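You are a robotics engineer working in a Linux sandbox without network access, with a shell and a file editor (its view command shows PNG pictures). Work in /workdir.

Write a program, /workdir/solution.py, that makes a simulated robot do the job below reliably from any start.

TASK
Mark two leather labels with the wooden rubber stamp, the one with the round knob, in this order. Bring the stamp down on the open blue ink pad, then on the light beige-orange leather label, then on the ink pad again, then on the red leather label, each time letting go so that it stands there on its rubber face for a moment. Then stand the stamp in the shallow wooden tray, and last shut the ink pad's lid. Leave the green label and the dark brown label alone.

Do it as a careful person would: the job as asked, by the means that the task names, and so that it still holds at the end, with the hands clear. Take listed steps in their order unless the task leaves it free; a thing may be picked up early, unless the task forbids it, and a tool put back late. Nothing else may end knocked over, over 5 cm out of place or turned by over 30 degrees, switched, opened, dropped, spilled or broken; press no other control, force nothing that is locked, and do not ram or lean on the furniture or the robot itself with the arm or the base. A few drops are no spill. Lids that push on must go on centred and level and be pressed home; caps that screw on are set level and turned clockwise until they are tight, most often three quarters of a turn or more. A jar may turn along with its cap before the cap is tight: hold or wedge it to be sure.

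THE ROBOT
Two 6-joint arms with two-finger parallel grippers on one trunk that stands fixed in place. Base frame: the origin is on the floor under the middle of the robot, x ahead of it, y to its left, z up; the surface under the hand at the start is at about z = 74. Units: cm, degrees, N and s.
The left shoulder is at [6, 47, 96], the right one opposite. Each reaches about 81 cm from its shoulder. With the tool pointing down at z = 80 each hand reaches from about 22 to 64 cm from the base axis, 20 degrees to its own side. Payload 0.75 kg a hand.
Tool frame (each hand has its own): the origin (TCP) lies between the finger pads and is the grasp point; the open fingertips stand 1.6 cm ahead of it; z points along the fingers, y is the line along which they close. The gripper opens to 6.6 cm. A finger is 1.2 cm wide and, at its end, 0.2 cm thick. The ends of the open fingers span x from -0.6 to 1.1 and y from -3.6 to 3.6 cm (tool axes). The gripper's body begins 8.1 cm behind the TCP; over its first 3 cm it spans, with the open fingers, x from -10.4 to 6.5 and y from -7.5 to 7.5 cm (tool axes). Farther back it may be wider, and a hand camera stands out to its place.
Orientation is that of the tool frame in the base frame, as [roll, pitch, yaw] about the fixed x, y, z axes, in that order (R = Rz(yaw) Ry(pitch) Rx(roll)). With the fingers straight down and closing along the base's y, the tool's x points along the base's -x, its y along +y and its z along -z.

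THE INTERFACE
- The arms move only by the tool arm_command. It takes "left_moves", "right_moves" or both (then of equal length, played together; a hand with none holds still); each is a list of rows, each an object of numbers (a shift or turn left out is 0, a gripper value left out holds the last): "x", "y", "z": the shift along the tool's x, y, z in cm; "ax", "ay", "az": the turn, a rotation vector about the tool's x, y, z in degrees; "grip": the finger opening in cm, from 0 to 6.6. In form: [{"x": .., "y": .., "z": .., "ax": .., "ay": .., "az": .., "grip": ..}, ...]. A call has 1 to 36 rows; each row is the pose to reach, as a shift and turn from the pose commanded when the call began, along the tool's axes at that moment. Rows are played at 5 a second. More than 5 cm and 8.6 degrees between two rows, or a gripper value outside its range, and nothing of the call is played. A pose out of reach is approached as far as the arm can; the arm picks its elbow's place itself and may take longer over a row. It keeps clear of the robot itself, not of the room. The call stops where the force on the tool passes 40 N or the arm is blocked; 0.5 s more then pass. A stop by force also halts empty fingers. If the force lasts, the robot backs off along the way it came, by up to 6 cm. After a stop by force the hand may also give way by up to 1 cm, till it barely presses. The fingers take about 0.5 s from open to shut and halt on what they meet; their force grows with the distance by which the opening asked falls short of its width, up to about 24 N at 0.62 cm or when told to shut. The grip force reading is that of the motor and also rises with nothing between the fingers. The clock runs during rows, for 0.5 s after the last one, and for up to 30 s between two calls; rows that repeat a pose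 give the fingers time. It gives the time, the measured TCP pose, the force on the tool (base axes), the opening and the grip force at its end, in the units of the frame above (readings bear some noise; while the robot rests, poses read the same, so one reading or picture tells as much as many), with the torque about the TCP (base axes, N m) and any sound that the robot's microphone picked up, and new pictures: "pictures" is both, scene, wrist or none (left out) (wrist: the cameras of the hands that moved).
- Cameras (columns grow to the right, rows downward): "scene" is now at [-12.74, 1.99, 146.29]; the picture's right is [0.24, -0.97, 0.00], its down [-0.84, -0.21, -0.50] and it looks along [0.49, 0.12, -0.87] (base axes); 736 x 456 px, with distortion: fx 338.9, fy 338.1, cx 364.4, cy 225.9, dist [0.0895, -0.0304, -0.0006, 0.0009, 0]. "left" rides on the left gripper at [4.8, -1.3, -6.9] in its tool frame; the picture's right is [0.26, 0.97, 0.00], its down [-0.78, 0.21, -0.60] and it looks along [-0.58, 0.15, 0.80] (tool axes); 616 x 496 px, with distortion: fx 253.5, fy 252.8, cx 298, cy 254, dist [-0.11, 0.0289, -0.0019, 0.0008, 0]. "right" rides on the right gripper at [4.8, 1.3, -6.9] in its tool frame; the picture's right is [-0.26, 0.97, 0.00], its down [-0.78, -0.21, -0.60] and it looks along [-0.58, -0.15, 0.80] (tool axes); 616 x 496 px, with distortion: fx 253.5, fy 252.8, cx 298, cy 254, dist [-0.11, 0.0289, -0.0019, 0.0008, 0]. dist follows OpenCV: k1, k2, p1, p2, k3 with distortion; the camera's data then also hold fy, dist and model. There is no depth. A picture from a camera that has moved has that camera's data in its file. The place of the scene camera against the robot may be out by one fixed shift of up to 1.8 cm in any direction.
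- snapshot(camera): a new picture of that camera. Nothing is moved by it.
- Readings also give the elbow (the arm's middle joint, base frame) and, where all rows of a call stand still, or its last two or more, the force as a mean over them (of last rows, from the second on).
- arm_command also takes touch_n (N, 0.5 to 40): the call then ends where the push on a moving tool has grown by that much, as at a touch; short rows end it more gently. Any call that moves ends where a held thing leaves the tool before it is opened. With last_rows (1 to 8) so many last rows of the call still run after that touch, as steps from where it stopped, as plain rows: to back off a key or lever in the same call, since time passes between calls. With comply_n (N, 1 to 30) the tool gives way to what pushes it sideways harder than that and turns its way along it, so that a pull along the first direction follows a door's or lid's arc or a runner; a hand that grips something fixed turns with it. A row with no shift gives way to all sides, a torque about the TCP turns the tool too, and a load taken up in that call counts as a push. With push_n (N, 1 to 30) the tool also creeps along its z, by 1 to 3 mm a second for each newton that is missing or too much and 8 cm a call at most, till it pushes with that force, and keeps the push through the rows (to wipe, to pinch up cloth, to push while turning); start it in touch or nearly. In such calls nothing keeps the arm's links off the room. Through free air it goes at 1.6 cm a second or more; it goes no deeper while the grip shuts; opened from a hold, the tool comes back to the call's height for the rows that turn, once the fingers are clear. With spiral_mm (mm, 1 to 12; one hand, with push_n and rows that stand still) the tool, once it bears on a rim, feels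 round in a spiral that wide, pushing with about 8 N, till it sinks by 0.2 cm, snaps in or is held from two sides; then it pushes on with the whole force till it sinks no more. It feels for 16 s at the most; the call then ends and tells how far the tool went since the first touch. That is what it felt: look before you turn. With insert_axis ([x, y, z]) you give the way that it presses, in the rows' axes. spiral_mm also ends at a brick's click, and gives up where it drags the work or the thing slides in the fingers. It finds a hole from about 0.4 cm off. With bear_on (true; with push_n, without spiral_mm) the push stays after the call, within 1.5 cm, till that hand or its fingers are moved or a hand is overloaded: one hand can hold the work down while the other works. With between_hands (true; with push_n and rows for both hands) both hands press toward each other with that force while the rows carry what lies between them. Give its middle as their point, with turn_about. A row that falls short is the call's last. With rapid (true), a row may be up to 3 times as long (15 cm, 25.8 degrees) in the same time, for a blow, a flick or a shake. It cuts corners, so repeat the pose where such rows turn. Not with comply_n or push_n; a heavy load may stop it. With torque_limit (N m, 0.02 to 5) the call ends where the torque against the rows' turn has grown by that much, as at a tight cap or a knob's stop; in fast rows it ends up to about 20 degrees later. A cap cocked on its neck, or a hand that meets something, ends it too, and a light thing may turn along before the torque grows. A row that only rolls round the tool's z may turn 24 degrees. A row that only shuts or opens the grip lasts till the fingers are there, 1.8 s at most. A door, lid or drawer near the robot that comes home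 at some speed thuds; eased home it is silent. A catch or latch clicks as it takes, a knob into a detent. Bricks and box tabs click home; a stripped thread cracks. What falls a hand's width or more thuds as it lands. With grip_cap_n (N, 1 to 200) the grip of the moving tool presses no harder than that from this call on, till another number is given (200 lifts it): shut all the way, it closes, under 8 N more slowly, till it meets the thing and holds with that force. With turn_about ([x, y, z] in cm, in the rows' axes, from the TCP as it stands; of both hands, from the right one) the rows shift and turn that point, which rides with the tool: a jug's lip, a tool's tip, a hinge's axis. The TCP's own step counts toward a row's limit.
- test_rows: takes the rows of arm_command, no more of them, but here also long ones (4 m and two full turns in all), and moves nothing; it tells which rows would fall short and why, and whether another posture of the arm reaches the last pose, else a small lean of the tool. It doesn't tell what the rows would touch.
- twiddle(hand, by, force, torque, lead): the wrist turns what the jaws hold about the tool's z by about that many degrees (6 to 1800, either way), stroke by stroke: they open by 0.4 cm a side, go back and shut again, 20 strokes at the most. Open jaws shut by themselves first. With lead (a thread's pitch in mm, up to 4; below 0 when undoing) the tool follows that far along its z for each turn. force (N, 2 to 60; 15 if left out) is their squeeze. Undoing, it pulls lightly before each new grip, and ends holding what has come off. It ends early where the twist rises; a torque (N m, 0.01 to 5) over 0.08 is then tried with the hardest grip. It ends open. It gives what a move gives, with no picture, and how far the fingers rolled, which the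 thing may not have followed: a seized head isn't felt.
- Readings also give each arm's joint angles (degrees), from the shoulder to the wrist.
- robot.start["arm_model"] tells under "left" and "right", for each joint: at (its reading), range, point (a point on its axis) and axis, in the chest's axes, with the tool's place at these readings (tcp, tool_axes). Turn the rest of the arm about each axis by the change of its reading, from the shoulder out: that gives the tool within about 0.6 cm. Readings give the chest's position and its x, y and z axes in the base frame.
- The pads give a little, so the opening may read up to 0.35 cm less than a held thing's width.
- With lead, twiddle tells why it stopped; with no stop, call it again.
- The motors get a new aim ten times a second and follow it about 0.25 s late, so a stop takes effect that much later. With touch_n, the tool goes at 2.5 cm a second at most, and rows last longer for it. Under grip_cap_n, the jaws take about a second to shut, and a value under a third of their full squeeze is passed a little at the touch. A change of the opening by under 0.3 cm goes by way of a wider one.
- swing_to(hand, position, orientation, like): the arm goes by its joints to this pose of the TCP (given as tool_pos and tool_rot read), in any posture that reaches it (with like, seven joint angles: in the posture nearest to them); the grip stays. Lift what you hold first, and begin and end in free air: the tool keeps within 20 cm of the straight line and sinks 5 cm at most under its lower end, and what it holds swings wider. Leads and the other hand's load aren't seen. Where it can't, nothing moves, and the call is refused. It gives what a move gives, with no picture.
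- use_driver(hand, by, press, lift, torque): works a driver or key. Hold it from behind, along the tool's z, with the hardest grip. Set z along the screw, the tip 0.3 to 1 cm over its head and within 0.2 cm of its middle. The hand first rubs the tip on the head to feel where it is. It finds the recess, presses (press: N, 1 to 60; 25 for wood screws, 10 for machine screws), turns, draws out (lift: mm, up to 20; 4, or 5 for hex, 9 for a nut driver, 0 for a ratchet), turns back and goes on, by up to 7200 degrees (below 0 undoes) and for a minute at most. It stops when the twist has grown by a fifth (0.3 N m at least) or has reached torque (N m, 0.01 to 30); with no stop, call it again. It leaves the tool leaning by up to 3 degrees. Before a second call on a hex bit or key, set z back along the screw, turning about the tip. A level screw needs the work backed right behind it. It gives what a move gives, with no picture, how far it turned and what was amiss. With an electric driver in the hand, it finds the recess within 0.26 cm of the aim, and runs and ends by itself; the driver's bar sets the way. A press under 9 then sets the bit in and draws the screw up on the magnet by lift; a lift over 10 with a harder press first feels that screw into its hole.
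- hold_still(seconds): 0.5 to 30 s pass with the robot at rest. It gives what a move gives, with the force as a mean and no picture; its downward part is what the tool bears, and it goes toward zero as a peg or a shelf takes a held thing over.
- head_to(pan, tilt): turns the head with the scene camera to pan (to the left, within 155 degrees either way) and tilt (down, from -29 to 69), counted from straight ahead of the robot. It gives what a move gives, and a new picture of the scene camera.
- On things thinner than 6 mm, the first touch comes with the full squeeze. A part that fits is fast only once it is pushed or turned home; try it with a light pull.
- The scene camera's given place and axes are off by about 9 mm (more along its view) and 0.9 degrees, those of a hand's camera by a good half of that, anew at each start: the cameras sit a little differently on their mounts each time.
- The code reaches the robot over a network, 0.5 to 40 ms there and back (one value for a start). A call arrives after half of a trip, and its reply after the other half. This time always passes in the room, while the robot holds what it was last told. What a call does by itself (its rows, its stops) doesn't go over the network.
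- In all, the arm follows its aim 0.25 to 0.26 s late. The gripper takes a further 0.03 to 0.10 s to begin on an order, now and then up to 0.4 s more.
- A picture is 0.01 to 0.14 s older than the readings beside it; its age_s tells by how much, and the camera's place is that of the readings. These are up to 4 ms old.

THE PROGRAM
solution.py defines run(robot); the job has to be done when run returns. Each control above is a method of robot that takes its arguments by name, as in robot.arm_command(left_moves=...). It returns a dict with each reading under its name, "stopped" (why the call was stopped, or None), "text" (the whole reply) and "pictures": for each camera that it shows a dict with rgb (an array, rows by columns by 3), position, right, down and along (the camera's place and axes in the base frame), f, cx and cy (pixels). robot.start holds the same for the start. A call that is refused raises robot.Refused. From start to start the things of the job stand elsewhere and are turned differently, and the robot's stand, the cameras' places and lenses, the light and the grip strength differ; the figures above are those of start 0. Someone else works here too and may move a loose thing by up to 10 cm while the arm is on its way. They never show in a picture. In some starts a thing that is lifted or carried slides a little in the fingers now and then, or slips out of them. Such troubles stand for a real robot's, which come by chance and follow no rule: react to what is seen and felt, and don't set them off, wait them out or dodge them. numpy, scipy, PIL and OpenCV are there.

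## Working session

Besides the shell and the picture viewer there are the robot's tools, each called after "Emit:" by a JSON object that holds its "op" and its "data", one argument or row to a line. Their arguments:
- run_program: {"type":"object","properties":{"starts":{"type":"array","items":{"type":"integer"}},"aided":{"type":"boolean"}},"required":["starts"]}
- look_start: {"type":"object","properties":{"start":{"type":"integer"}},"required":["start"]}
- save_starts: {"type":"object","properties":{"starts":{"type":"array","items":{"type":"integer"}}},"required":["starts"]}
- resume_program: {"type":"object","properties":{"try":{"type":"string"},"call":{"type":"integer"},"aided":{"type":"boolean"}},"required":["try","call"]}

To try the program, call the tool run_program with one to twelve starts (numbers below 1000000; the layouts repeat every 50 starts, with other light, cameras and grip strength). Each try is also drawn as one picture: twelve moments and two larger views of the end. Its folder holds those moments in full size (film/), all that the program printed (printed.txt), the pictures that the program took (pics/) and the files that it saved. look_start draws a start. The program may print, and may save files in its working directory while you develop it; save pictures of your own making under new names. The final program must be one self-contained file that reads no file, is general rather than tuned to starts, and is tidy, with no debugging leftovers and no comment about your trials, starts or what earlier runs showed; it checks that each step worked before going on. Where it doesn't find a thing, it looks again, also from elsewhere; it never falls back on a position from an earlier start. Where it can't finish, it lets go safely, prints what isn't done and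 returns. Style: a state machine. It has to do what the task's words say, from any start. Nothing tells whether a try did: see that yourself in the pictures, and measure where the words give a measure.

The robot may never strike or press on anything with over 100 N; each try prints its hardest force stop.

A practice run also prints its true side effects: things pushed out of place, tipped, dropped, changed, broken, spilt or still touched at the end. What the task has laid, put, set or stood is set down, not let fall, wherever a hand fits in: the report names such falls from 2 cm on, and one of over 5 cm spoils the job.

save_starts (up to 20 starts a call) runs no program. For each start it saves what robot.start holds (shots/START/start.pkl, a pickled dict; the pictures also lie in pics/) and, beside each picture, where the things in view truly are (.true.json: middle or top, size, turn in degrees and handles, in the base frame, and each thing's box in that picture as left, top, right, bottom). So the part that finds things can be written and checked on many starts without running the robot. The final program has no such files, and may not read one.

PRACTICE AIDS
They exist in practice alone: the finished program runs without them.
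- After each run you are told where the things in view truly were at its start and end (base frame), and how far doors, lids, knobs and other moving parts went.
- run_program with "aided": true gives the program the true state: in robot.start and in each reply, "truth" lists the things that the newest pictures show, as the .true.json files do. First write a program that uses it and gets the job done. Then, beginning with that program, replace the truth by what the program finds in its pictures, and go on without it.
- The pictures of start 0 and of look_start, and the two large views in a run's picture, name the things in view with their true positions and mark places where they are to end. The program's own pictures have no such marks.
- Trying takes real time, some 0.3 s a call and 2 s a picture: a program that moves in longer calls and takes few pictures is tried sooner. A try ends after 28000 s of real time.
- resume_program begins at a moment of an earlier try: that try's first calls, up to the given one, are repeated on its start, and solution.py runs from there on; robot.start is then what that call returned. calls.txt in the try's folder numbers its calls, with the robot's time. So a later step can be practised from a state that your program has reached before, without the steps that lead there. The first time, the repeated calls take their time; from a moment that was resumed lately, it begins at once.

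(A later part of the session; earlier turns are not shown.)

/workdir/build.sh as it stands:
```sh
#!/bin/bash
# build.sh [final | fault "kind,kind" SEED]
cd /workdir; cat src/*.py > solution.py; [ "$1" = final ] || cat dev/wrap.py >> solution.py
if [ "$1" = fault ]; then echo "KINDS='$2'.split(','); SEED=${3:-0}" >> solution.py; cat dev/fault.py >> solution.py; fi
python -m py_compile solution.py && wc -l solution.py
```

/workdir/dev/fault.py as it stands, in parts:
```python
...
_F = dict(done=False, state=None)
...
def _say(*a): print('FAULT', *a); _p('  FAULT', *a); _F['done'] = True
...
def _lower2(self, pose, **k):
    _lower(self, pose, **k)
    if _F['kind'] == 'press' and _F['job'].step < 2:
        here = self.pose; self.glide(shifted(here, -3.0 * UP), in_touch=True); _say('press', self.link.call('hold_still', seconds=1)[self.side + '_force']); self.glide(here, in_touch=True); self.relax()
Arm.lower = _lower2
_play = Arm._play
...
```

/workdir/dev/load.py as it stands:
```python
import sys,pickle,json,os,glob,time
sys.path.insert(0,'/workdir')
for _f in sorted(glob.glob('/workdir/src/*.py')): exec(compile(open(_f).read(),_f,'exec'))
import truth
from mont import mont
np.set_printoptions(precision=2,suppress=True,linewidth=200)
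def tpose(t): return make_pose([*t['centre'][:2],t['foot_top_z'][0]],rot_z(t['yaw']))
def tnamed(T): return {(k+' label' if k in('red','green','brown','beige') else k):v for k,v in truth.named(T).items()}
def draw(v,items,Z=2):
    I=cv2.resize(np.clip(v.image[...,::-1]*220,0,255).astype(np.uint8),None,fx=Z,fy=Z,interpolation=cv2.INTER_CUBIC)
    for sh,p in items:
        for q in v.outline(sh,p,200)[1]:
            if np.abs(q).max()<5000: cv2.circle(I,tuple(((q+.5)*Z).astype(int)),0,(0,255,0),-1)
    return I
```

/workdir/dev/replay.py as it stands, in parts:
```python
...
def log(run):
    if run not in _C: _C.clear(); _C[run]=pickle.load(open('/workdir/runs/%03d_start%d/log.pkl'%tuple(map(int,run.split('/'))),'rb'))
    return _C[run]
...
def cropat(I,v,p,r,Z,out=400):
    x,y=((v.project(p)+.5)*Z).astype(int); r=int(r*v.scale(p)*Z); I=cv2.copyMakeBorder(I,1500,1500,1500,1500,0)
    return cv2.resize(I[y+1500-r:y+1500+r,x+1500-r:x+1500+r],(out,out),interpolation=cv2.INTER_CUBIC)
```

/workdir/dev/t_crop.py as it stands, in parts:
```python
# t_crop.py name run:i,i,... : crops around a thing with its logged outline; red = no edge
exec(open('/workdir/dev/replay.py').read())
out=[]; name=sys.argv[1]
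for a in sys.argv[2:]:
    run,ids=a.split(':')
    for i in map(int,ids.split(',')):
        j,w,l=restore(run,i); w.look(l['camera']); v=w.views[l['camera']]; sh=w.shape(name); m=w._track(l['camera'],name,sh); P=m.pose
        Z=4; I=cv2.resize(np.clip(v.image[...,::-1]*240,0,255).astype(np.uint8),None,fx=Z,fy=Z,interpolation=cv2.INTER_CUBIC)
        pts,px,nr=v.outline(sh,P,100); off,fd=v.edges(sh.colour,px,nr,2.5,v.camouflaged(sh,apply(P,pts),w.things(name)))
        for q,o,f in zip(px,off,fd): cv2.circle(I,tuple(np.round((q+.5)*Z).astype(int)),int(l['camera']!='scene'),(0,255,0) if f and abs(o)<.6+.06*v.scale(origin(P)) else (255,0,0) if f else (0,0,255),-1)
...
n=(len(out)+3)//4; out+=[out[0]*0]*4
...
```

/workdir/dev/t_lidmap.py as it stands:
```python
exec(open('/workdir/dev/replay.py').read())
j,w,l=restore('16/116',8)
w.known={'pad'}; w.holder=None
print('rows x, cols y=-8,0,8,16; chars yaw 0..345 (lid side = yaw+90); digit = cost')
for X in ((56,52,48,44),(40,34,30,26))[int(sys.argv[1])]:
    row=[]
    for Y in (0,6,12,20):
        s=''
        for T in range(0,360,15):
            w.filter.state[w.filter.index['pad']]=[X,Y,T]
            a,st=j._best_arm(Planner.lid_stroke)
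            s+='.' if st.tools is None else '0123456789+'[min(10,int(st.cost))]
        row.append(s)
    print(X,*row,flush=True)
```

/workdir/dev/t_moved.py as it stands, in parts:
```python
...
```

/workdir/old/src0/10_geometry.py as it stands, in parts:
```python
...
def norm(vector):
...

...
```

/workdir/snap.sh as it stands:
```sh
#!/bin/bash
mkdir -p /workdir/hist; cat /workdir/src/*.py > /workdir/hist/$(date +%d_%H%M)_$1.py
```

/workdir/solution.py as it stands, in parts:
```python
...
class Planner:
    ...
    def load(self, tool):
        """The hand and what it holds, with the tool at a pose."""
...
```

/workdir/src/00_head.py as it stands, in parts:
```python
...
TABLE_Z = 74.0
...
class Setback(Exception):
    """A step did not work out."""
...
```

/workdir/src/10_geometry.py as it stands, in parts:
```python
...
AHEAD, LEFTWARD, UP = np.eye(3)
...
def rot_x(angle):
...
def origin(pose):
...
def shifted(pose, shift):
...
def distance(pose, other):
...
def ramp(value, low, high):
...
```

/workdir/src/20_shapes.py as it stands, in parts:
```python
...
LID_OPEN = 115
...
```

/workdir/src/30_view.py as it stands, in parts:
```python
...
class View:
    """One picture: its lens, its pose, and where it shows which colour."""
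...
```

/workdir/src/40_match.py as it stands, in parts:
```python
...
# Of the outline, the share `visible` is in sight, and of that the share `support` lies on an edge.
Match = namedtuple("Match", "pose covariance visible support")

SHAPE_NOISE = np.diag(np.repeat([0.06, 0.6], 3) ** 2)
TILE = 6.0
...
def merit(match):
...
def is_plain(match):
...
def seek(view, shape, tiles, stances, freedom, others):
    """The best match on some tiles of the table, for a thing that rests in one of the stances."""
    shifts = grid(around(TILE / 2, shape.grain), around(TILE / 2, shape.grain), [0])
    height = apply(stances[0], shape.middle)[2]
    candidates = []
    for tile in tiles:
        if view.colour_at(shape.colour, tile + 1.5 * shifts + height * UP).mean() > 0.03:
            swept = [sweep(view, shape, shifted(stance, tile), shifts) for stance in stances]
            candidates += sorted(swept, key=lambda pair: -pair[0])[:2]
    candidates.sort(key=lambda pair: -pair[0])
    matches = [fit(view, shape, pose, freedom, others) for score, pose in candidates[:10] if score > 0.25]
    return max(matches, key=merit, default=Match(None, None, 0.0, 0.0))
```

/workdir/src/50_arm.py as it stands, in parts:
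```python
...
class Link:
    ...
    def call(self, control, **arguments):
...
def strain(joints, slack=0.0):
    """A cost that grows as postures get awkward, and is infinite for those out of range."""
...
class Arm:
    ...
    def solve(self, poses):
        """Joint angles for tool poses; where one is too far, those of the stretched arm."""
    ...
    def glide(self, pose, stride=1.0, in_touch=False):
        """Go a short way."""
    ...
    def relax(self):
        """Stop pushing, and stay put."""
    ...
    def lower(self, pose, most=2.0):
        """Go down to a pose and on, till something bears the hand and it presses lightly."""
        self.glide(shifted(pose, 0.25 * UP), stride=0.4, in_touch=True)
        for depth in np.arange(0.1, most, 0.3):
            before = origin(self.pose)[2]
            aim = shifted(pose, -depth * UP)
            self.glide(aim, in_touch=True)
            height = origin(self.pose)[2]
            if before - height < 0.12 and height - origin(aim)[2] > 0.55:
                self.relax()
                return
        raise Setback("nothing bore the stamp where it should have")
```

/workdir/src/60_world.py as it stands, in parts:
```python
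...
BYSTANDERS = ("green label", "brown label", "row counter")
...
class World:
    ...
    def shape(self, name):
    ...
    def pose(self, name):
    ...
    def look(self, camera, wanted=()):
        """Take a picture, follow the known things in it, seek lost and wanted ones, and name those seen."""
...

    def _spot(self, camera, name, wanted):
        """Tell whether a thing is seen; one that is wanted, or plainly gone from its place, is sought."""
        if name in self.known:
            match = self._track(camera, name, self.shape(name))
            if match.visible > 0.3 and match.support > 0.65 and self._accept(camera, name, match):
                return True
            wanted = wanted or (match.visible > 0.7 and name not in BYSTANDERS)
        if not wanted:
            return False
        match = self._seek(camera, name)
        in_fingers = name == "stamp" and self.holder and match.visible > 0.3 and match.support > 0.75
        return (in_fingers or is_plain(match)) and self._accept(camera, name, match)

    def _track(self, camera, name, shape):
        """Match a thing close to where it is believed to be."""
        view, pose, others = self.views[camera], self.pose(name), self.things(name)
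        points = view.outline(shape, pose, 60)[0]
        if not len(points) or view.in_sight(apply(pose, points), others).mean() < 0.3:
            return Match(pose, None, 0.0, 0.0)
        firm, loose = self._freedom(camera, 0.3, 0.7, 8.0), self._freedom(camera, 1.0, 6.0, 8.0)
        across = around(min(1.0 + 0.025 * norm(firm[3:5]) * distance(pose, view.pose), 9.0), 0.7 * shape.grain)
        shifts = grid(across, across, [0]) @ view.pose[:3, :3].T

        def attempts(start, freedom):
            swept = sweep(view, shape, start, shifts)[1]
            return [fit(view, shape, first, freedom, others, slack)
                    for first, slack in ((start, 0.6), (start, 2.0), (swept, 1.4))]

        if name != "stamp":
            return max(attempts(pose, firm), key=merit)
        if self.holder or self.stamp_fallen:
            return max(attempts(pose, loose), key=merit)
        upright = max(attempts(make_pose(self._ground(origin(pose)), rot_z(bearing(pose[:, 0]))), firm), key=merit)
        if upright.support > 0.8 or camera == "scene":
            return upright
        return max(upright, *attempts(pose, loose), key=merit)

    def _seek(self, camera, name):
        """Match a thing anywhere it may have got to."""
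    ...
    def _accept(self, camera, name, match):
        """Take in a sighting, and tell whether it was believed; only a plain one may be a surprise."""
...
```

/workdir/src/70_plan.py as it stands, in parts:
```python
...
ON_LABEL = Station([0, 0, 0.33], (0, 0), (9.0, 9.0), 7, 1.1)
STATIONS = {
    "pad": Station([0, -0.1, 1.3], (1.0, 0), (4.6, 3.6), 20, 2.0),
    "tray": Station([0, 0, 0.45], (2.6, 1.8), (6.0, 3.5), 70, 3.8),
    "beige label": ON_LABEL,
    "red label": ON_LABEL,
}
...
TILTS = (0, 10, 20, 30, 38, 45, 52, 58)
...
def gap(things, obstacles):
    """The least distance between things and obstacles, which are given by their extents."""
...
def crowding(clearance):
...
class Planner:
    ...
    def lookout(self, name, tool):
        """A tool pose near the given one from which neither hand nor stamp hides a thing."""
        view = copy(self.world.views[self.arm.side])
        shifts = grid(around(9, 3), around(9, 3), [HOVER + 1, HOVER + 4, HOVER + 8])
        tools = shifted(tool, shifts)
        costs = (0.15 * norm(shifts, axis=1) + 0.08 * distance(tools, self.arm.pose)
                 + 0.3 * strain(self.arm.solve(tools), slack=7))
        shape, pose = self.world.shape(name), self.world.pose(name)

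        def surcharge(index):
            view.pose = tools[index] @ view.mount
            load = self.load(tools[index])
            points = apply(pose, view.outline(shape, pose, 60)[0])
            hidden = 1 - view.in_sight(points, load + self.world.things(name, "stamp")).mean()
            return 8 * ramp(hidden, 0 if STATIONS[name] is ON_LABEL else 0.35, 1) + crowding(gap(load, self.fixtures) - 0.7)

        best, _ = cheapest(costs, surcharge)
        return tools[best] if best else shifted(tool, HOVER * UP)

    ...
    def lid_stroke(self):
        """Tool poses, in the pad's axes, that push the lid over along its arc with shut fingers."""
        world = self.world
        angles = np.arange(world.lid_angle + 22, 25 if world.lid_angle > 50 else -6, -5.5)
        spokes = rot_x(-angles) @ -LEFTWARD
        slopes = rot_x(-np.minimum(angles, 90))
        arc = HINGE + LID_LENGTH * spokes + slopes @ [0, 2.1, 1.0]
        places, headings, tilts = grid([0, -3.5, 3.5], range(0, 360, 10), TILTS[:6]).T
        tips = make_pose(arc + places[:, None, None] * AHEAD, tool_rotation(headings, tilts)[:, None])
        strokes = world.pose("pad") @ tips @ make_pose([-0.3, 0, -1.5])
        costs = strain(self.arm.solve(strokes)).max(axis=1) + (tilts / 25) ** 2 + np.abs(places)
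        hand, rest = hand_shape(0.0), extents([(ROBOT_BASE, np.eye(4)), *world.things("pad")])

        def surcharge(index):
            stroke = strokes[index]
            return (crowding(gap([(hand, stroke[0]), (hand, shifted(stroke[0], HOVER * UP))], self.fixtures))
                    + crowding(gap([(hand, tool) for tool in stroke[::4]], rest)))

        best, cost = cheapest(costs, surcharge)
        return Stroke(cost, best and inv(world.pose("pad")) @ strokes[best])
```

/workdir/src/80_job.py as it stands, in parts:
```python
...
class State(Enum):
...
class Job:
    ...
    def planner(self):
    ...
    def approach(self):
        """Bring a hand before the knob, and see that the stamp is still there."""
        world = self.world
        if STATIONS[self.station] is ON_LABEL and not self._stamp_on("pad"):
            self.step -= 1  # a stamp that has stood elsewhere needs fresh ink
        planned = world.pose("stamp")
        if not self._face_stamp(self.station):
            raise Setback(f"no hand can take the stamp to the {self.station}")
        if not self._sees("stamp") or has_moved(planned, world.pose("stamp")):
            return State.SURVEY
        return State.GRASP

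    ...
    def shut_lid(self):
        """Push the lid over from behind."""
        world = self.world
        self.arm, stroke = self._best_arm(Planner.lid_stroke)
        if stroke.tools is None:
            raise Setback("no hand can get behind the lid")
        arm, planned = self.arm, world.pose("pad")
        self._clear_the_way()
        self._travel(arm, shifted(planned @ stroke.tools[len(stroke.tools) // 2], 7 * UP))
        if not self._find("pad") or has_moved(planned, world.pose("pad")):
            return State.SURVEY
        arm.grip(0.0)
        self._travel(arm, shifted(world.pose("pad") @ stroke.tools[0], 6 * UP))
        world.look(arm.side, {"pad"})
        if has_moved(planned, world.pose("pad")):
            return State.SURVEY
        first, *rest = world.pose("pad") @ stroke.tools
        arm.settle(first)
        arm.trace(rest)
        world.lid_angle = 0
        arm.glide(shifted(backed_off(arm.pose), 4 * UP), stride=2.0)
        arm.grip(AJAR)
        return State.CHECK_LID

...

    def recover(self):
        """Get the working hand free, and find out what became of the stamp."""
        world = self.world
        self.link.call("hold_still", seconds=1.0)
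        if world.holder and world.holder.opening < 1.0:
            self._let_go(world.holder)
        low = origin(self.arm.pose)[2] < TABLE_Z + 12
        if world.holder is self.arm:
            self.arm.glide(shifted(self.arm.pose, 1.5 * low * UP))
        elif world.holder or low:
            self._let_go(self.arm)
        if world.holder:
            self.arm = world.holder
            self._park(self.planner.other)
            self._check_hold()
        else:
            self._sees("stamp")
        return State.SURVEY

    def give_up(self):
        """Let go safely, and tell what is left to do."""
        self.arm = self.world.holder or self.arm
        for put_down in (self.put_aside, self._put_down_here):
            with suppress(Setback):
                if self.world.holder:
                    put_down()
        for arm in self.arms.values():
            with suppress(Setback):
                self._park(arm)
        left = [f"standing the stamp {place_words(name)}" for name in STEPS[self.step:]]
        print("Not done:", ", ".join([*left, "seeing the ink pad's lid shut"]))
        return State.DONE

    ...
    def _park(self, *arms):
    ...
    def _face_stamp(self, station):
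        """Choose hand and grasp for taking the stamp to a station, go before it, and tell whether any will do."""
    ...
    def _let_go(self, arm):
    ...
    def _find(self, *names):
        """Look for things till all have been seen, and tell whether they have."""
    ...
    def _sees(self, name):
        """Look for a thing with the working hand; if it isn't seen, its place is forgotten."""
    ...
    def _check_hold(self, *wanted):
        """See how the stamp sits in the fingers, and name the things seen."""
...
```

```bash
cd /workdir && cat > e1.py <<'EOF'
from dev.ed import *
sub('70','costs = strain(self.arm.solve(strokes)).max(axis=1)','costs = strain(self.arm.solve(strokes), slack=6).max(axis=1)')
sub('70','range(0, 360, 10), TILTS[:6]).T','range(0, 360, 10), TILTS).T')
cut('60','''    def _spot(self''','''    def _track(self''','''    def _spot(self, camera, name, wanted):
        """Tell whether a thing is seen; one that is wanted, or plainly gone from its place, is sought."""
        old = NO_MATCH
        if name in self.known:
            old = self._track(camera, name, self.shape(name))
            if old.visible > 0.3 and old.support > 0.65 and self._accept(camera, name, old):
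                return True
        if not wanted and (old.visible < 0.7 or name in BYSTANDERS):
            return False
        new = self._seek(camera, name)
        if name == "stamp" and self.holder:
            convincing = new.visible > 0.3 and new.support > 0.75
        else:
            convincing = is_plain(new) and merit(new) > min(merit(old) + 0.25, 0.88)
        return convincing and self._accept(camera, name, new)

''')
sub('60','return Match(pose, None, 0.0, 0.0)','return NO_MATCH')
sub('40','default=Match(None, None, 0.0, 0.0))','default=NO_MATCH)')
sub('40','''visible support")
''','''visible support")
NO_MATCH = Match(None, None, 0.0, 0.0)
''')
sub('80','''        if stroke.tools is None:
''','''        if stroke.tools is None:
            self._find("pad")
''')
sub('80','''        if not self._face_stamp(self.station):
''','''        if not self._face_stamp(self.station):
            world.known.remove("stamp")
''')
cut('80','''    def recover(self):''','''    def give_up(self):''','''    def recover(self):
        """Get the working hand free, and find out what became of the stamp."""
        world = self.world
        self.link.call("hold_still", seconds=1.0)
        dropped = world.holder and world.holder.opening < 1.0
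        if dropped:
            self._let_go(world.holder)
        low = origin(self.arm.pose)[2] < TABLE_Z + 12
        if world.holder is self.arm:
            self.arm.glide(shifted(self.arm.pose, 1.5 * low * UP))
        elif world.holder or low:
            self._let_go(self.arm)
        if world.holder:
            self.arm = world.holder
            self._park(self.planner.other)
            self._check_hold()
        elif dropped:
            self._sees("stamp")
        else:
            world.look(self.arm.side, {"stamp"})
        return State.SURVEY

''')
EOF
python e1.py; export OMP_NUM_THREADS=1 OPENBLAS_NUM_THREADS=1; sed -i 's/((56,52,48,44),(40,34,30,26))/((56,52),(48,28))/' dev/t_lidmap.py; time (python dev/t_lidmap.py 0 > /tmp/a & python dev/t_lidmap.py 1 > /tmp/b; wait); cat /tmp/a; tail -n +2 /tmp/b
```

```text
rows x, cols y=-8,0,8,16; chars yaw 0..345 (lid side = yaw+90); digit = cost
56 33332232233332236...6322 1111111111259666+..85211 0000000011126+++..+73211 000000000011247+.+742110
52 111211111111111238.83211 00000000112354336++62111 0000000001123787+.732110 000000000000124777421000
48 111111111111111125852111 000000001113222247631110 000000000111246577421000 000000000100012222200000
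28 00035...5300000000000000 00035...5300000000000100 00035...5300000000000100 00035...5300000000000000
real	0m28.740s
user	0m36.638s
sys	0m2.833s
```

```bash
cd /workdir && cat > e1.py <<'EOF'
from dev.ed import *
sub('70','''        spokes = rot_x(-angles) @ -LEFTWARD
''','''        spokes = rot_x(-angles) @ -LEFTWARD
        spokes[:, 2] = np.sin(np.radians(np.minimum(angles, LID_OPEN + 5)))  # the way up to the lid is level
''')
EOF
python e1.py; export OMP_NUM_THREADS=1 OPENBLAS_NUM_THREADS=1; sed -i 's/((56,52),(48,28))/((52,48),(30,28))/' dev/t_lidmap.py; time (python dev/t_lidmap.py 0 > /tmp/a & python dev/t_lidmap.py 1 > /tmp/b; wait); cat /tmp/a; tail -n +2 /tmp/b; python dev/t_crop.py pad 19/167:43,44 18/183:47,48
```

```text
rows x, cols y=-8,0,8,16; chars yaw 0..345 (lid side = yaw+90); digit = cost
52 111111111111111136+63111 00000000001254326+742100 000000000001256767521000 000000000000013323210000
48 011100001111000113631100 000000000012221136421000 000000000000133333210000 000000000000001111000000
30 000014541000000000000000 000014441000000000000000 000014541000000000000000 000014541000000000000000
28 00024+.+4100000000000000 00014+.+4100000000000000 00014+.+4100000000000000 00014+.+4100000000000000
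real	0m25.822s
user	0m31.735s
sys	0m2.585s
```

View /workdir/view/crop.png

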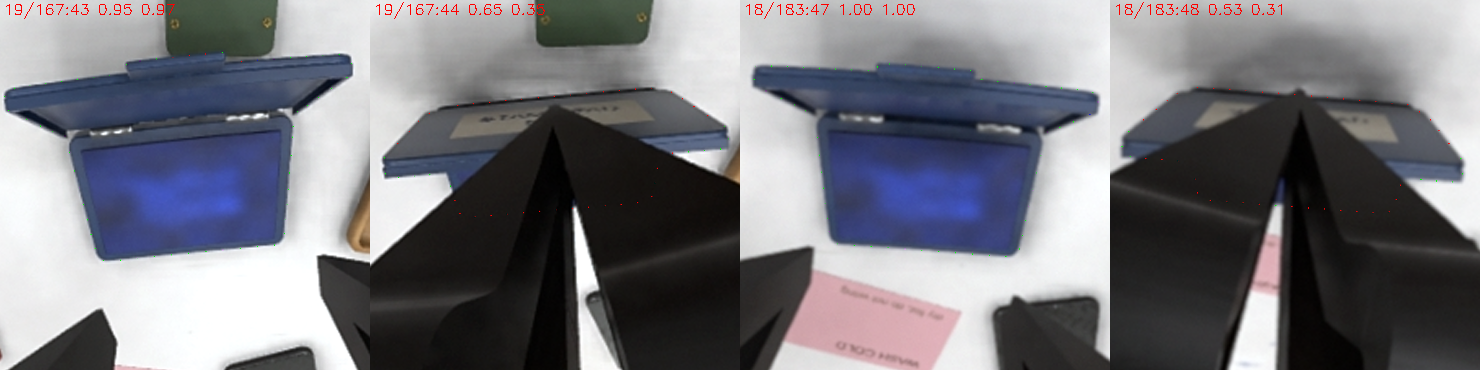

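```bash
cd /workdir && python - <<'EOF'
import glob,pickle,numpy as np,re
for d in sorted(glob.glob('/workdir/runs/01*')):
    try: G=pickle.load(open(d+'/log.pkl','rb'))
    except Exception: continue
    P=[]
    for l in G['looks']:
        if l['holder']: break
        if 'stamp' in l['seen']: P.append(l['poses']['stamp'][:2,3])
    if P and np.linalg.norm(P[0]-P[-1])>1.8: print(d,P[0],P[-1])
EOF
python dev/t_moved.py '01[1289]*' | head; ./build.sh final; awk 'length>120{print FILENAME": "FNR": "length}' solution.py; python -m pyflakes solution.py 2>&1 | head; python - <<'EOF'
import ast,re,collections
s=open('/workdir/solution.py').read(); t=ast.parse(s)
names=[n.name for n in ast.walk(t) if isinstance(n,(ast.FunctionDef,ast.ClassDef))]+[x.id for n in t.body if isinstance(n,ast.Assign) for tt in n.targets for x in ast.walk(tt) if isinstance(x,ast.Name)]+[a.asname or a.name for n in t.body if isinstance(n,(ast.Import,ast.ImportFrom)) for a in n.names]
print([n for n in names if len(re.findall(r'\b'+n+r'\b',s))<2])
EOF
```

```text
/workdir/runs/011_start16 [38.56587113  4.70751336] [40.57761752  3.38324858]
/workdir/runs/011_start5 [22.55773362 -8.15602116] [25.62421654 -8.69452406]
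/workdir/runs/011_start6 [36.18031276 -5.60754765] [36.02889637 -3.71920937]
/workdir/runs/012_start21 [29.16741049 -7.15184513] [29.94915975 -5.39006602]
/workdir/runs/013_start122 [36.75851444 -7.68200233] [36.91694832 -5.70121436]
/workdir/runs/013_start131 [ 36.14473471 -19.92704294] [ 33.68388391 -20.24334015]
/workdir/runs/014_start103 [40.50656816 -6.09083533] [42.99353701 -6.58921099]
/workdir/runs/016_start107 [42.04782072 -9.04878085] [44.83817637 -9.29717713]
/workdir/runs/016_start116 [39.75413182  4.47172516] [41.60884641  3.72957185]
/workdir/runs/016_start127 [ 32.92119255 -16.69614296] [ 31.05200774 -18.44038695]
/workdir/runs/017_start116 [39.70138782  4.49789705] [41.61373574  3.7057763 ]
/workdir/runs/018_start154 [ 27.92216833 -17.35289363] [ 29.88750297 -17.19413942]
/workdir/runs/018_start160 [ 33.33775712 -10.60809058] [ 31.29150166 -10.75569531]
/workdir/runs/019_start159 [ 44.38077096 -14.72535705] [ 46.99429285 -15.01348775]
018_start160 call 17 snapshot leather label [18.8  8. ] from [25.  -1.3]
1611 solution.py
solution.py: 1160: 124
python3.13: No module named pyflakes
['prepare', 'survey', 'approach', 'hand_over', 'carry', 'set_down', 'let_stand', 'shut_lid', 'check_lid', 'check_tray', 'recover', 'give_up']
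```

```bash
cd /workdir && cat > e1.py <<'EOF'
from dev.ed import *
sub('70','''            return 8 * ramp(hidden, 0 if STATIONS[name] is ON_LABEL else 0.35, 1) + crowding(gap(load, self.fixtures) - 0.7)
''','''            return 8 * ramp(hidden, dispensable, 1) + crowding(gap(load, self.fixtures) - 0.7)
''')
sub('70','''        shape, pose = self.world.shape(name), self.world.pose(name)

        def surcharge(index):
            view.pose''','''        shape, pose = self.world.shape(name), self.world.pose(name)
        dispensable = 0 if STATIONS[name] is ON_LABEL else 0.35

        def surcharge(index):
            view.pose''')
sub('/workdir/dev/fault.py','''here = self.pose; self.glide(shifted(here, -3.0 * UP), in_touch=True); _say('press', self.link.call('hold_still', seconds=1)[self.side + '_force']); self.glide(here, in_touch=True); self.relax()''',
'''r = self.link.call('arm_command', push_n=28, **{self.side + '_moves': [{}] * 20}); _say('press', r[self.side + '_force'], r['stopped']); self.commanded = self.reading if r['stopped'] else self.commanded; print(r['text'][:600]); self.relax()
    if _F['kind'] == 'press' and _F['job'].step == 2: _F['job'].step = 4; raise Setback('skip')''')
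EOF
python e1.py; ./build.sh fault press 0; python dev/t_crop.py "beige label" 18/183:13,29,45,47
```

```text
1747 solution.pyTraceback (most recent call last):
  File "/workdir/dev/t_crop.py", line 9, in <module>
    pts,px,nr=v.outline(sh,P,100); off,fd=v.edges(sh.colour,px,nr,2.5,v.camouflaged(sh,apply(P,pts),w.things(name)))
              ~~~~~~~~~^^^^^^^^^^
  File "/workdir/src/30_view.py", line 88, in outline
    rays = self.rays(apply(pose, part))
                     ~~~~~^^^^^^^^^^^^
  File "/workdir/src/10_geometry.py", line 41, in apply
    return np.asarray(points) @ pose[:3, :3].T + origin(pose)
                                ~~~~^^^^^^^^
TypeError: 'NoneType' object is not subscriptable
```

View /workdir/view/crop.png

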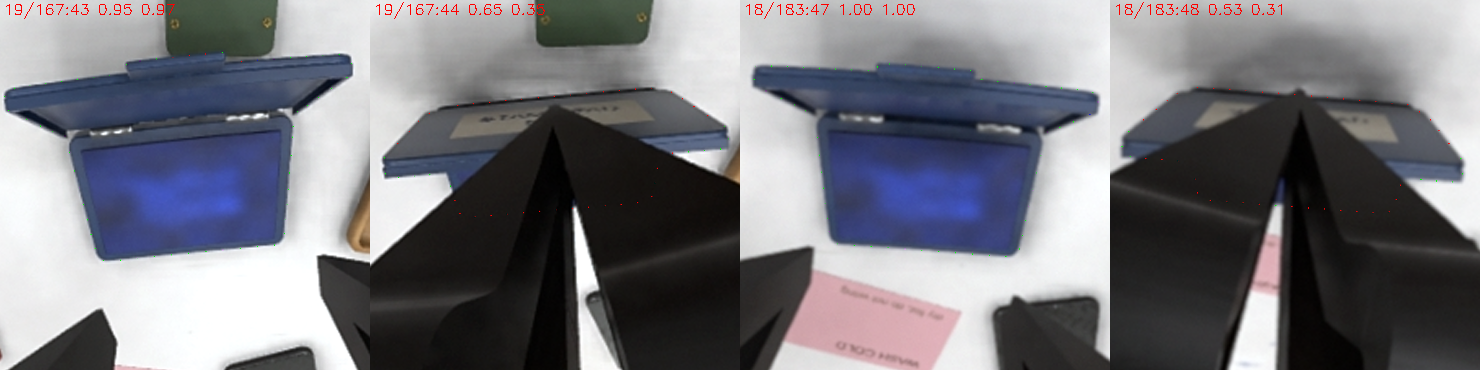

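Emit:
{"op": "run_program", "data": {
  "starts": [170],
  "aided": true
}}

```text
start 170: the program ran to its end; ended at 201 s after 180 calls; force stops 2, the hardest at 40 N; side effects: stamp tipped; ink pad was pushed out of place; leather label was pushed out of place; label tray was pushed out of place; picture: runs/020_start170/film.png
truly, at the start (base frame, cm): rubber stamp middle [46.4, -8.5, 77.9], turned -156.0 degrees; ink pad middle [46.4, 1.3, 74.6], turned 3.0 degrees; leather label middle [51.6, 29.5, 74.2], turned 6.0 degrees; leather label middle [55.2, -21.8, 74.2], turned -83.0 degrees; label tray top [47.9, 16.1, 74.5], turned -84.0 degrees; ink pad lid middle [46.1, 7.0, 78.7], turned to 115.0 degrees (shut 0.0, open 115.0); yarn scale tare button middle [58.8, -61.4, 75.9], slid to -0.0 (shut 0.0, open 0.2); leather label middle [36.0, 5.7, 74.2], turned -90.0 degrees; label tray middle [47.9, 16.1, 74.7], turned -84.0 degrees; felt pressing mat middle [69.0, -89.5, 74.6], turned -90.0 degrees; yarn scale middle [68.0, -57.0, 74.9], turned -97.0 degrees; cotton lining middle [69.5, -95.4, 75.3], its own corners [[59.6, -84.7, 75.3], [58.5, -104.1, 75.3], [78.1, -105.4, 75.7], [79.3, -86.0, 75.3]], 100% lying open; row counter clear key middle [60.6, 23.0, 76.0], slid to -0.0 (shut 0.0, open 0.2); row counter plus key middle [60.6, 26.0, 76.0], slid to -0.0 (shut 0.0, open 0.2); leather label middle [52.0, 35.7, 74.2], turned -90.0 degrees; row counter middle [62.5, 24.7, 74.9], turned -90.0 degrees
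truly, at the end (base frame, cm): rubber stamp middle [46.3, 7.2, 75.6], turned -179.0 degrees; ink pad middle [55.3, 10.1, 74.6], turned -8.0 degrees; leather label middle [51.6, 32.3, 74.2], turned 6.0 degrees; leather label middle [55.2, -21.8, 74.2], turned -83.0 degrees; label tray top [48.5, 22.9, 74.5], turned -81.0 degrees; ink pad lid middle [56.0, 15.7, 78.7], turned to 115.0 degrees (shut 0.0, open 115.0); stitch chart middle [43.4, 63.2, 74.0], its own corners [[35.5, 70.5, 74.0], [35.6, 55.9, 74.0], [51.4, 56.0, 74.0], [51.3, 70.6, 74.0]], 100% lying open; leather label middle [52.0, 36.1, 74.2], turned -87.0 degrees; label tray middle [48.5, 22.9, 74.7], turned -81.0 degrees; pale yarn ball middle [64.0, 42.8, 78.0], turned -90.0 degrees; crochet hook middle [44.5, 72.7, 75.4], turned -8.0 degrees; yarn scale tare button middle [58.8, -61.4, 75.9], slid to -0.0 (shut 0.0, open 0.2); yarn ball middle [44.5, 77.0, 78.8], turned -90.0 degrees; bead bowl middle [63.0, -39.0, 76.6], turned -90.0 degrees; mottled yarn ball middle [66.3, 51.6, 78.3], turned -90.0 degrees; row counter plus key middle [60.6, 26.0, 76.0], slid to -0.0 (shut 0.0, open 0.2)
truly, parts that move: ink pad lid turns from 0 (shut) to 115 (open) degrees: 115 at the start, 115 to 115 on the way, 115 at the end; yarn scale tare button slides from 0 (shut) to 2 (open) mm: -0 at the start, -0 to -0 on the way, -0 at the end; row counter clear key slides from 0 (shut) to 2 (open) mm: -0 at the start, -0 to -0 on the way, -0 at the end; row counter plus key slides from 0 (shut) to 2 (open) mm: -0 at the start, -0 to -0 on the way, -0 at the end
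52, 81.06]
right_tool_rot: [178.0, 47.3, -136.4]
right_force: [-17.4, -22.0, 13.8]
right_mean force: [-15.01, -18.24, 7.22]
right_ft_torque: [0.14, -0.27, -0.02]
right_gripper_width: 2.64
right_gripper_force: 32.5
right_joint angles: [50.7,
SET_DOWN: the right arm fell short
FAULT press [-19.2, -21.6, 10.2] None
time_s: 156.4
left_tool_pos: [33.11, 45.53, 98.21]
left_tool_rot: [179.5, 3.1, 129.7]
left_force: [-0.4, 0.5, 0.6]
left_mean force: [0.01, -0.08, 0.06]
left_ft_torque: [-0.01, 0.01, -0.01]
left_gripper_width: 6.59
left_gripper_force: 0.0
left_joint angles: [1.7, -16.0, 0.0, 122.1, 2.0, 71.5, -49.2]
left_elbow: [3.46, 47.22, 126.44]
right_tool_pos: [54.36, 10.15, 81.06]
right_tool_rot: [177.1, 51.5, -136.1]
right_force: [-19.2, -21.6, 10.2]
right_mean force: [-14.75, -17.51, 5.81]
right_ft_torque: [0.13, -0.22, 0.01]
right_gripper_width: 2.64
right_gripper_force: 33.2
right_joint angles: [50.3,
SET_DOWN: the right arm fell short
FAULT press [-18.7, -23.3, 10.9] None
time_s: 172.6
left_tool_pos: [33.11, 45.53, 98.21]
left_tool_rot: [179.5, 3.1, 129.7]
left_force: [0.5, -0.3, 0.1]
left_mean force: [0.0, -0.03, 0.12]
left_ft_torque: [-0.02, 0.02, -0.01]
left_gripper_width: 6.59
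left_gripper_force: 0.1
left_joint angles: [1.7, -16.0, 0.0, 122.1, 2.0, 71.5, -49.2]
left_elbow: [3.46, 47.22, 126.44]
right_tool_pos: [54.42, 10.6, 81.08]
right_tool_rot: [177.1, 54.3, -136.7]
right_force: [-18.7, -23.3, 10.9]
right_mean force: [-13.61, -18.54, 6.29]
right_ft_torque: [0.15, -0.21, 0.05]
right_gripper_width: 2.64
right_gripper_force: 33.2
right_joint angles: [50.8, 6
SET_DOWN: the right arm fell short
FAULT press [-9.3, -13.1, 18.6] None
time_s: 186.6
left_tool_pos: [33.11, 45.53, 98.21]
left_tool_rot: [179.5, 3.1, 129.7]
left_force: [0.9, -0.8, -0.2]
left_mean force: [-0.06, -0.15, -0.06]
left_ft_torque: [0.0, 0.0, -0.02]
left_gripper_width: 6.59
left_gripper_force: 0.0
left_joint angles: [1.7, -16.0, 0.0, 122.1, 2.0, 71.5, -49.2]
left_elbow: [3.46, 47.22, 126.44]
right_tool_pos: [39.39, 3.44, 79.81]
right_tool_rot: [176.7, 56.8, -130.0]
right_force: [-9.3, -13.1, 18.6]
right_mean force: [-7.3, -10.56, 11.17]
right_ft_torque: [0.32, -0.11, -0.06]
right_gripper_width: 2.64
right_gripper_force: 33.1
right_joint angles: [57.4, 4
Not done: standing the stamp on the pad, standing the stamp on the beige label, standing the stamp on the pad, standing the stamp on the red label, standing the stamp in the tray, seeing the ink pad's lid shut
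looks 41 calls 180 real 288
```

```bash
cd /workdir && cat > e1.py <<'EOF'
from dev.ed import *
cut('/workdir/dev/fault.py','''        r = self.link.call('arm_command', push_n=28''','''Arm.lower = _lower2''',
'''        here = self.pose
        for depth in np.arange(1.0, 6.1, 0.5):
            self.glide(shifted(here, -depth * UP), in_touch=True); F = self.link.readings[self.side + '_force']
            if norm(F) > 31 or distance(here, self.pose) > 0.9: break
        _say('press', depth, self.link.call('hold_still', seconds=2)[self.side + '_force']); self.glide(here, in_touch=True); self.relax()
''')
EOF
python e1.py; ./build.sh fault press 0
```

```text
1750 solution.py
```

Emit:
{"op": "run_program", "data": {
  "starts": [207],
  "aided": true
}}

```text
start 207: the program ran to its end; ended at 347 s after 317 calls; force stops 0; side effects: leather label was pushed out of place; label tray was pushed out of place; picture: runs/021_start207/film.png
truly, at the start (base frame, cm): rubber stamp middle [44.8, -9.8, 77.9], turned 170.0 degrees; ink pad middle [38.2, 14.9, 74.6], turned -99.0 degrees; leather label middle [43.0, 25.9, 74.2], turned -90.0 degrees; leather label middle [33.9, -5.8, 74.2], turned -157.0 degrees; label tray top [32.9, 28.6, 74.5], turned 8.0 degrees; ink pad lid middle [43.8, 14.1, 78.7], turned to 115.0 degrees (shut 0.0, open 115.0); pale yarn ball middle [54.0, 42.8, 78.0], turned -90.0 degrees; row counter plus key middle [50.6, 30.2, 76.0], slid to -0.0 (shut 0.0, open 0.2); leather label middle [42.0, 39.9, 74.2], turned -90.0 degrees; row counter clear key middle [50.6, 27.2, 76.0], slid to -0.0 (shut 0.0, open 0.2); row counter middle [52.5, 28.9, 74.9], turned -90.0 degrees; mottled yarn ball middle [56.3, 51.6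, 78.3], turned -90.0 degrees; pale yarn ball middle [63.4, 40.0, 78.0], turned -90.0 degrees; label tray middle [32.9, 28.6, 74.7], turned 8.0 degrees; crochet hook middle [70.0, 32.4, 82.5], turned 7.0 degrees; crochet hook middle [69.5, 28.9, 82.4], turned 136.0 degrees
truly, at the end (base frame, cm): rubber stamp middle [33.0, 3.2, 77.9], turned -134.0 degrees; ink pad middle [38.3, 14.9, 74.6], turned -99.0 degrees; leather label middle [36.9, 25.8, 74.2], turned -82.0 degrees; leather label middle [33.9, -5.8, 74.2], turned -157.0 degrees; label tray top [27.6, 28.9, 74.5], turned 3.0 degrees; ink pad lid middle [43.9, 14.0, 78.7], turned to 115.0 degrees (shut 0.0, open 115.0); leather label middle [42.0, 39.9, 74.2], turned -90.0 degrees; pale yarn ball middle [54.0, 42.8, 78.0], turned -90.0 degrees; label tray middle [27.6, 28.9, 74.7], turned 3.0 degrees; stitch chart middle [33.4, 63.2, 74.0], its own corners [[25.5, 70.5, 74.0], [25.6, 55.9, 74.0], [41.4, 56.0, 74.0], [41.3, 70.6, 74.0]], 100% lying open; bead bowl middle [53.0, -39.0, 76.6], turned -90.0 degrees; mottled yarn ball middle [56.3, 51.6, 78.3], turned -90.0 degrees; yarn scale tare button middle [48.8, -61.4, 75.9], slid to -0.0 (shut 0.0, open 0.2); row counter plus key middle [50.6, 30.2, 76.0], slid to -0.0 (shut 0.0, open 0.2); row counter middle [52.5, 28.9, 74.9], turned -90.0 degrees; crochet hook middle [34.5, 72.7, 75.4], turned -8.0 degrees
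truly, parts that move: ink pad lid turns from 0 (shut) to 115 (open) degrees: 115 at the start, 115 to 115 on the way, 115 at the end; row counter plus key slides from 0 (shut) to 2 (open) mm: -0 at the start, -0 to -0 on the way, -0 at the end; row counter clear key slides from 0 (shut) to 2 (open) mm: -0 at the start, -0 to -0 on the way, -0 at the end; yarn scale tare button slides from 0 (shut) to 2 (open) mm: -0 at the start, -0 to -0 on the way, -0 at the end
FAULT plan press 0
FAULT press 2.5 [-7.9, -15.9, 12.6]
The stamp stood on the pad.
FAULT press 2.5 [-2.8, 4.4, 25.8]
SET_DOWN: the stamp stopped above its seat
FAULT press 2.0 [-4.6, 4.7, 21.2]
SET_DOWN: the stamp came down off its seat
FAULT press 2.5 [-5.5, 8.0, 25.4]
SET_DOWN: the stamp stopped above its seat
FAULT press 2.0 [-3.2, 7.6, 26.4]
SET_DOWN: the stamp came down off its seat
FAULT press 2.0 [-3.2, 6.8, 29.7]
LET_STAND: the stamp does not stand on the beige label
FAULT press 2.5 [-5.5, 6.5, 26.4]
The stamp stood on the pad.
FAULT press 2.0 [-2.3, 4.1, 25.5]
SET_DOWN: the stamp came down off its seat
FAULT press 2.0 [-2.9, 4.3, 20.6]
SET_DOWN: the stamp came down off its seat
FAULT press 2.0 [-2.9, 9.6, 23.4]
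SET_DOWN: the stamp came down off its seat
FAULT press 2.5 [-6.0, 7.9, 23.4]
Not done: standing the stamp on the beige label, standing the stamp on the pad, standing the stamp on the red label, standing the stamp in the tray, seeing the ink pad's lid shut
looks 68 calls 317 real 485
```

```bash
cd /workdir && grep -n "be10/\|be9/" runs/021_start207/trace.txt | grep left | cut -c1-60 | tail -8; grep -A34 -m2 "^SET_DOWN" runs/021_start207/trace.txt | tail -35 | sed -E 's/ err \[[^]]*\]//; s/ +/ /g' | cut -c1-190; cat > /tmp/t.py <<'EOF'
exec(open('/workdir/dev/replay.py').read())
out=[]
G=log('21/207')['looks']
for i in [k for k,l in enumerate(G) if l['camera']=='left' and 'beige label' in l['seen']][-4:]:
    l=G[i]; rgb=cv2.imdecode(l['picture']['rgb'],1); v=View(dict(l['picture'],rgb=rgb)); v.pose=l['pose']
    out.append(cropat(rgb[...,::-1].copy(),v,origin(l['poses']['beige label']),5,1,350))
cv2.imwrite('/workdir/view/crop2.png',np.hstack(out))
EOF
python /tmp/t.py
```

```text
3:  look 1 c3 left tr3/98 br10/92 be9/100 tr3/100 S:ro7/86 e
48:  look 11 c50 left pa8/92 re4/81 be10/100 st10/100 re4/81
54:  look 13 c57 left pa6/94 re3/79 be10/100 st8/94 re3/79 e
57:  look 14 c59 left pa4/82 be10/100 pa4/82 st7/98 err [ 0.
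81:  look 18 c81 left pa3/82 be10/100 pa3/86 st7/93 err [ 0.
SET_DOWN step 1 c59 t76.6 left q [-27. 35. 90. -3. 46. 9.] w 2.73
 move c60 left n2 to [43. 26.4 83.3] miss [-0.01 0.05 -0.3 ] 0.4 dq [ 0.1 0.5 -0.1 -0.1 -0. 0.4] F [14.5, -7.8, -6.0]
 move c61 left n2 to [43. 26.4 82. ] miss [0. 0.01 0.18] 0.3 dq [ 0. -0.3 0. -0. 0.2 -0.3] F [3.4, -0.1, 6.7]
 look 15 c62 left pa4/97 be4/100 pa4/97 st8/96 be4/100 knob [0.19 0.07 0.1 ] lean 0.2 z 75.78 | true [43.0, 25.9, 79.7] tilt 0 d [-0.05 0.6 -0.02]
 move c63 left n1 to [43. 26.4 81.3] miss [-0.01 0. -0.03] 0.4 dq [-0.1 0.1 -0.1 0.5 0.1 -0.8] F [3.0, -2.2, 5.3]
 move c64 left n2 to [43. 26.5 80.8] miss [-0.09 0.1 -0. ] 0.4 dq [-0.1 -0.1 0.1 0.5 0.1 -0.7] F [3.2, -2.3, 6.4]
 move c65 left n1 to [43.1 26.4 80.5] miss [0.02 0.02 0.06] 0.2 dq [ 0. -0.1 0.1 0. -0.1 -0.1] F [-12.0, 5.5, 3.6]
 move c66 left n1 to [43.3 26.3 80.5] miss [ 0.25 -0.08 0.35] 0.8 dq [ 0.1 -0.4 -0. -0. -0.3 0. ] F [-0.9, 0.4, 7.7]
 move c67 left n1 to [43.4 26.3 80.5] miss [ 0.33 -0.07 0.61] 1.2 dq [ 0.1 -0.8 0.1 0.2 -0.4 -0.1] F [2.8, 0.3, 14.5]
 move c69 left n1 to [43.7 26.2 80.5] miss [ 0.28 -0.13 0.96] 1.2 dq [ 0. -1.3 0.1 0. 0. -0.1] F [2.3, -2.0, 13.6]
 move c70 left n2 to [44. 26. 80.4] miss [ 0.59 -0.25 1.44] 2.1 dq [ 0. -1.9 -0.1 0.3 -0.1 -0.2] F [-11.2, 7.4, 20.7]
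 move c71 left n3 to [44.2 26. 80.4] miss [ 0.81 -0.27 1.89] 2.8 dq [ 0.1 -2.5 -0.1 0.4 -0.2 -0.4] F [-0.8, 1.3, 25.2]
 move c72 left n3 to [44.6 25.9 80.3] miss [ 1.24 -0.33 2.28] 3.9 dq [ 0.4 -2.8 -0.2 0.1 -0.9 0.3] F [-0.7, 3.0, 26.9]
 FAULT press 2.5 [-2.8, 4.4, 25.8]
 move c74 left n2 to [43.5 26.2 80.7] miss [ 0.07 -0.1 0.21] 0.4 dq [-0.1 -0.3 0. 0.1 -0.2 -0.3] F [1.1, -0.1, -11.8]
 look 16 c76 left pa4/90 be3/92 pa4/90 st8/94 knob [ 0.19 0.05 -0.25] lean 6.9 z 74.87 | true [43.1, 25.7, 78.8] tilt 8 d [-0.11 0.63 -0.07]
 SETBACK the stamp stopped above its seat
RECOVER step 1 c76 t92.0 left q [-29. 34. 100. -1. 34. 7.] w 2.65
 move c78 left n2 to [43.5 26.1 82.4] miss [ 0.01 -0.02 0.22] 0.6 dq [-0. -0.5 0.4 0. -0.5 -0.1] F [2.2, 0.1, -10.0]
 look 17 c79 left pa5/89 be4/77 pa5/89 st7/96 be4/77 knob [ 0.19 0.04 -0.27] lean 6.2 z 76.65 | true [43.2, 25.7, 80.5] tilt 7 d [-0.07 0.57 0.02]
SURVEY step 1 c79 t94.7 left q [-29. 32. 100. -1. 36. 7.] w 2.65
CARRY step 1 c79 t94.7 left q [-29. 32. 100. -1. 36. 7.] w 2.65
 move c80 left n3 to [45.9 29.2 84. ] miss [-0.23 -0.09 -0.27] 0.6 dq [-0.2 0.3 0. 0. 0.3 -0.3] F [14.4, -7.1, -7.1]
 look 18 c81 left pa3/82 be10/100 pa3/86 st7/93 knob [ 0.15 0.09 -0.16] lean 1.0 z 78.00 | true [45.7, 28.8, 81.9] tilt 2 d [-0.07 0.57 -0. ]
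SET_DOWN step 1 c81 t96.1 left q [-24. 29. 102. 2. 31. 8.] w 2.65
 move c82 left n2 to [43. 26.3 83.4] miss [-0.08 -0.01 0.04] 0.2 dq [-0.2 -0.2 0.3 0.5 -0.2 -0.5] F [14.2, -7.6, -6.6]
 move c83 left n2 to [43. 26.4 81.5] miss [-0.06 0.09 -0. ] 0.2 dq [ 0.1 -0.2 0.3 0.1 -0.3 -0.2] F [2.6, -2.5, 6.7]
 look 19 c84 left pa3/89 be3/85 pa3/89 st7/96 S:be0/0 knob [ 0.2 0.05 -0.22] lean 0.5 z 75.53 | true [42.9, 26.0, 79.5] tilt 1 d [-0.11 0.59 0.03]
 move c85 left n1 to [43.1 26.4 81.1] miss [-0.05 0.08 0.06] 0.3 dq [-0. -0.2 0.2 0.5 0.1 -0.3] F [-13.2, 6.4, 2.9]
 move c86 left n2 to [43.1 26.4 80.5] miss [-0.01 0.06 -0.01] 0.2 dq [-0. -0. 0. 0.4 0.1 -0.3] F [-7.7, 4.2, 4.7]
 move c87 left n1 to [43.2 26.3 80.3] miss [0.02 0.02 0.07] 0.3 dq [ 0.2 -0.1 -0.1 -0.9 0.2 1. ] F [-2.5, 0.4, 7.4]
 move c88 left n1 to [43.3 26.3 80.2] miss [ 0.21 -0.06 0.35] 0.5 dq [ 0.1 -0.4 -0.1 0. -0. 0. ] F [-0.9, 0.2, 11.9]
 move c89 left n1 to [43.5 26.2 80.2] miss [ 0.32 -0.11 0.64] 1.0 dq [ 0.1 -0.8 -0.1 0.2 -0. 0.1] F [-1.7, 2.2, 15.2]
 move c91 left n1 to [43.7 26.1 80.2] miss [ 0.22 -0.1 0.95] 0.7 dq [ 0.1 -1.3 -0.2 -0.4 0.8 0.7] F [-11.6, 6.3, 19.4]
 move c92 left n2 to [44.1 26.1 80.1] miss [ 0.6 -0.11 1.39] 1.5 dq [ 0.3 -1.7 -0.3 -0.1 0.5 0.7] F [-8.8, 7.4, 20.4]
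```

View /workdir/view/crop2.png

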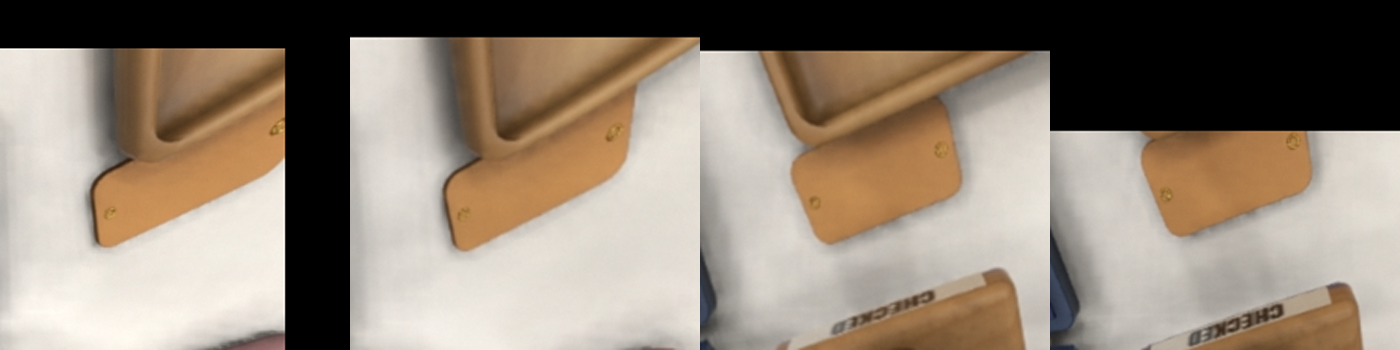

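```bash
cd /workdir && cat > e1.py <<'EOF'
from dev.ed import *
sub('50','''        self.glide(shifted(pose, 0.25 * UP), stride=0.4, in_touch=True)
''','''        spoke = origin(pose) - self.shoulder
        downward = np.r_[spoke[:2] * spoke[2] / (spoke[:2] @ spoke[:2]), -1]  # the arc along which the shoulder gives
        self.glide(shifted(pose, 0.25 * UP), stride=0.4, in_touch=True)
''')
sub('50','aim = shifted(pose, -depth * UP)','aim = shifted(pose, depth * downward)')
EOF
python e1.py; ./build.sh; ./snap.sh arc > /dev/null
```

```text
1690 solution.py
```

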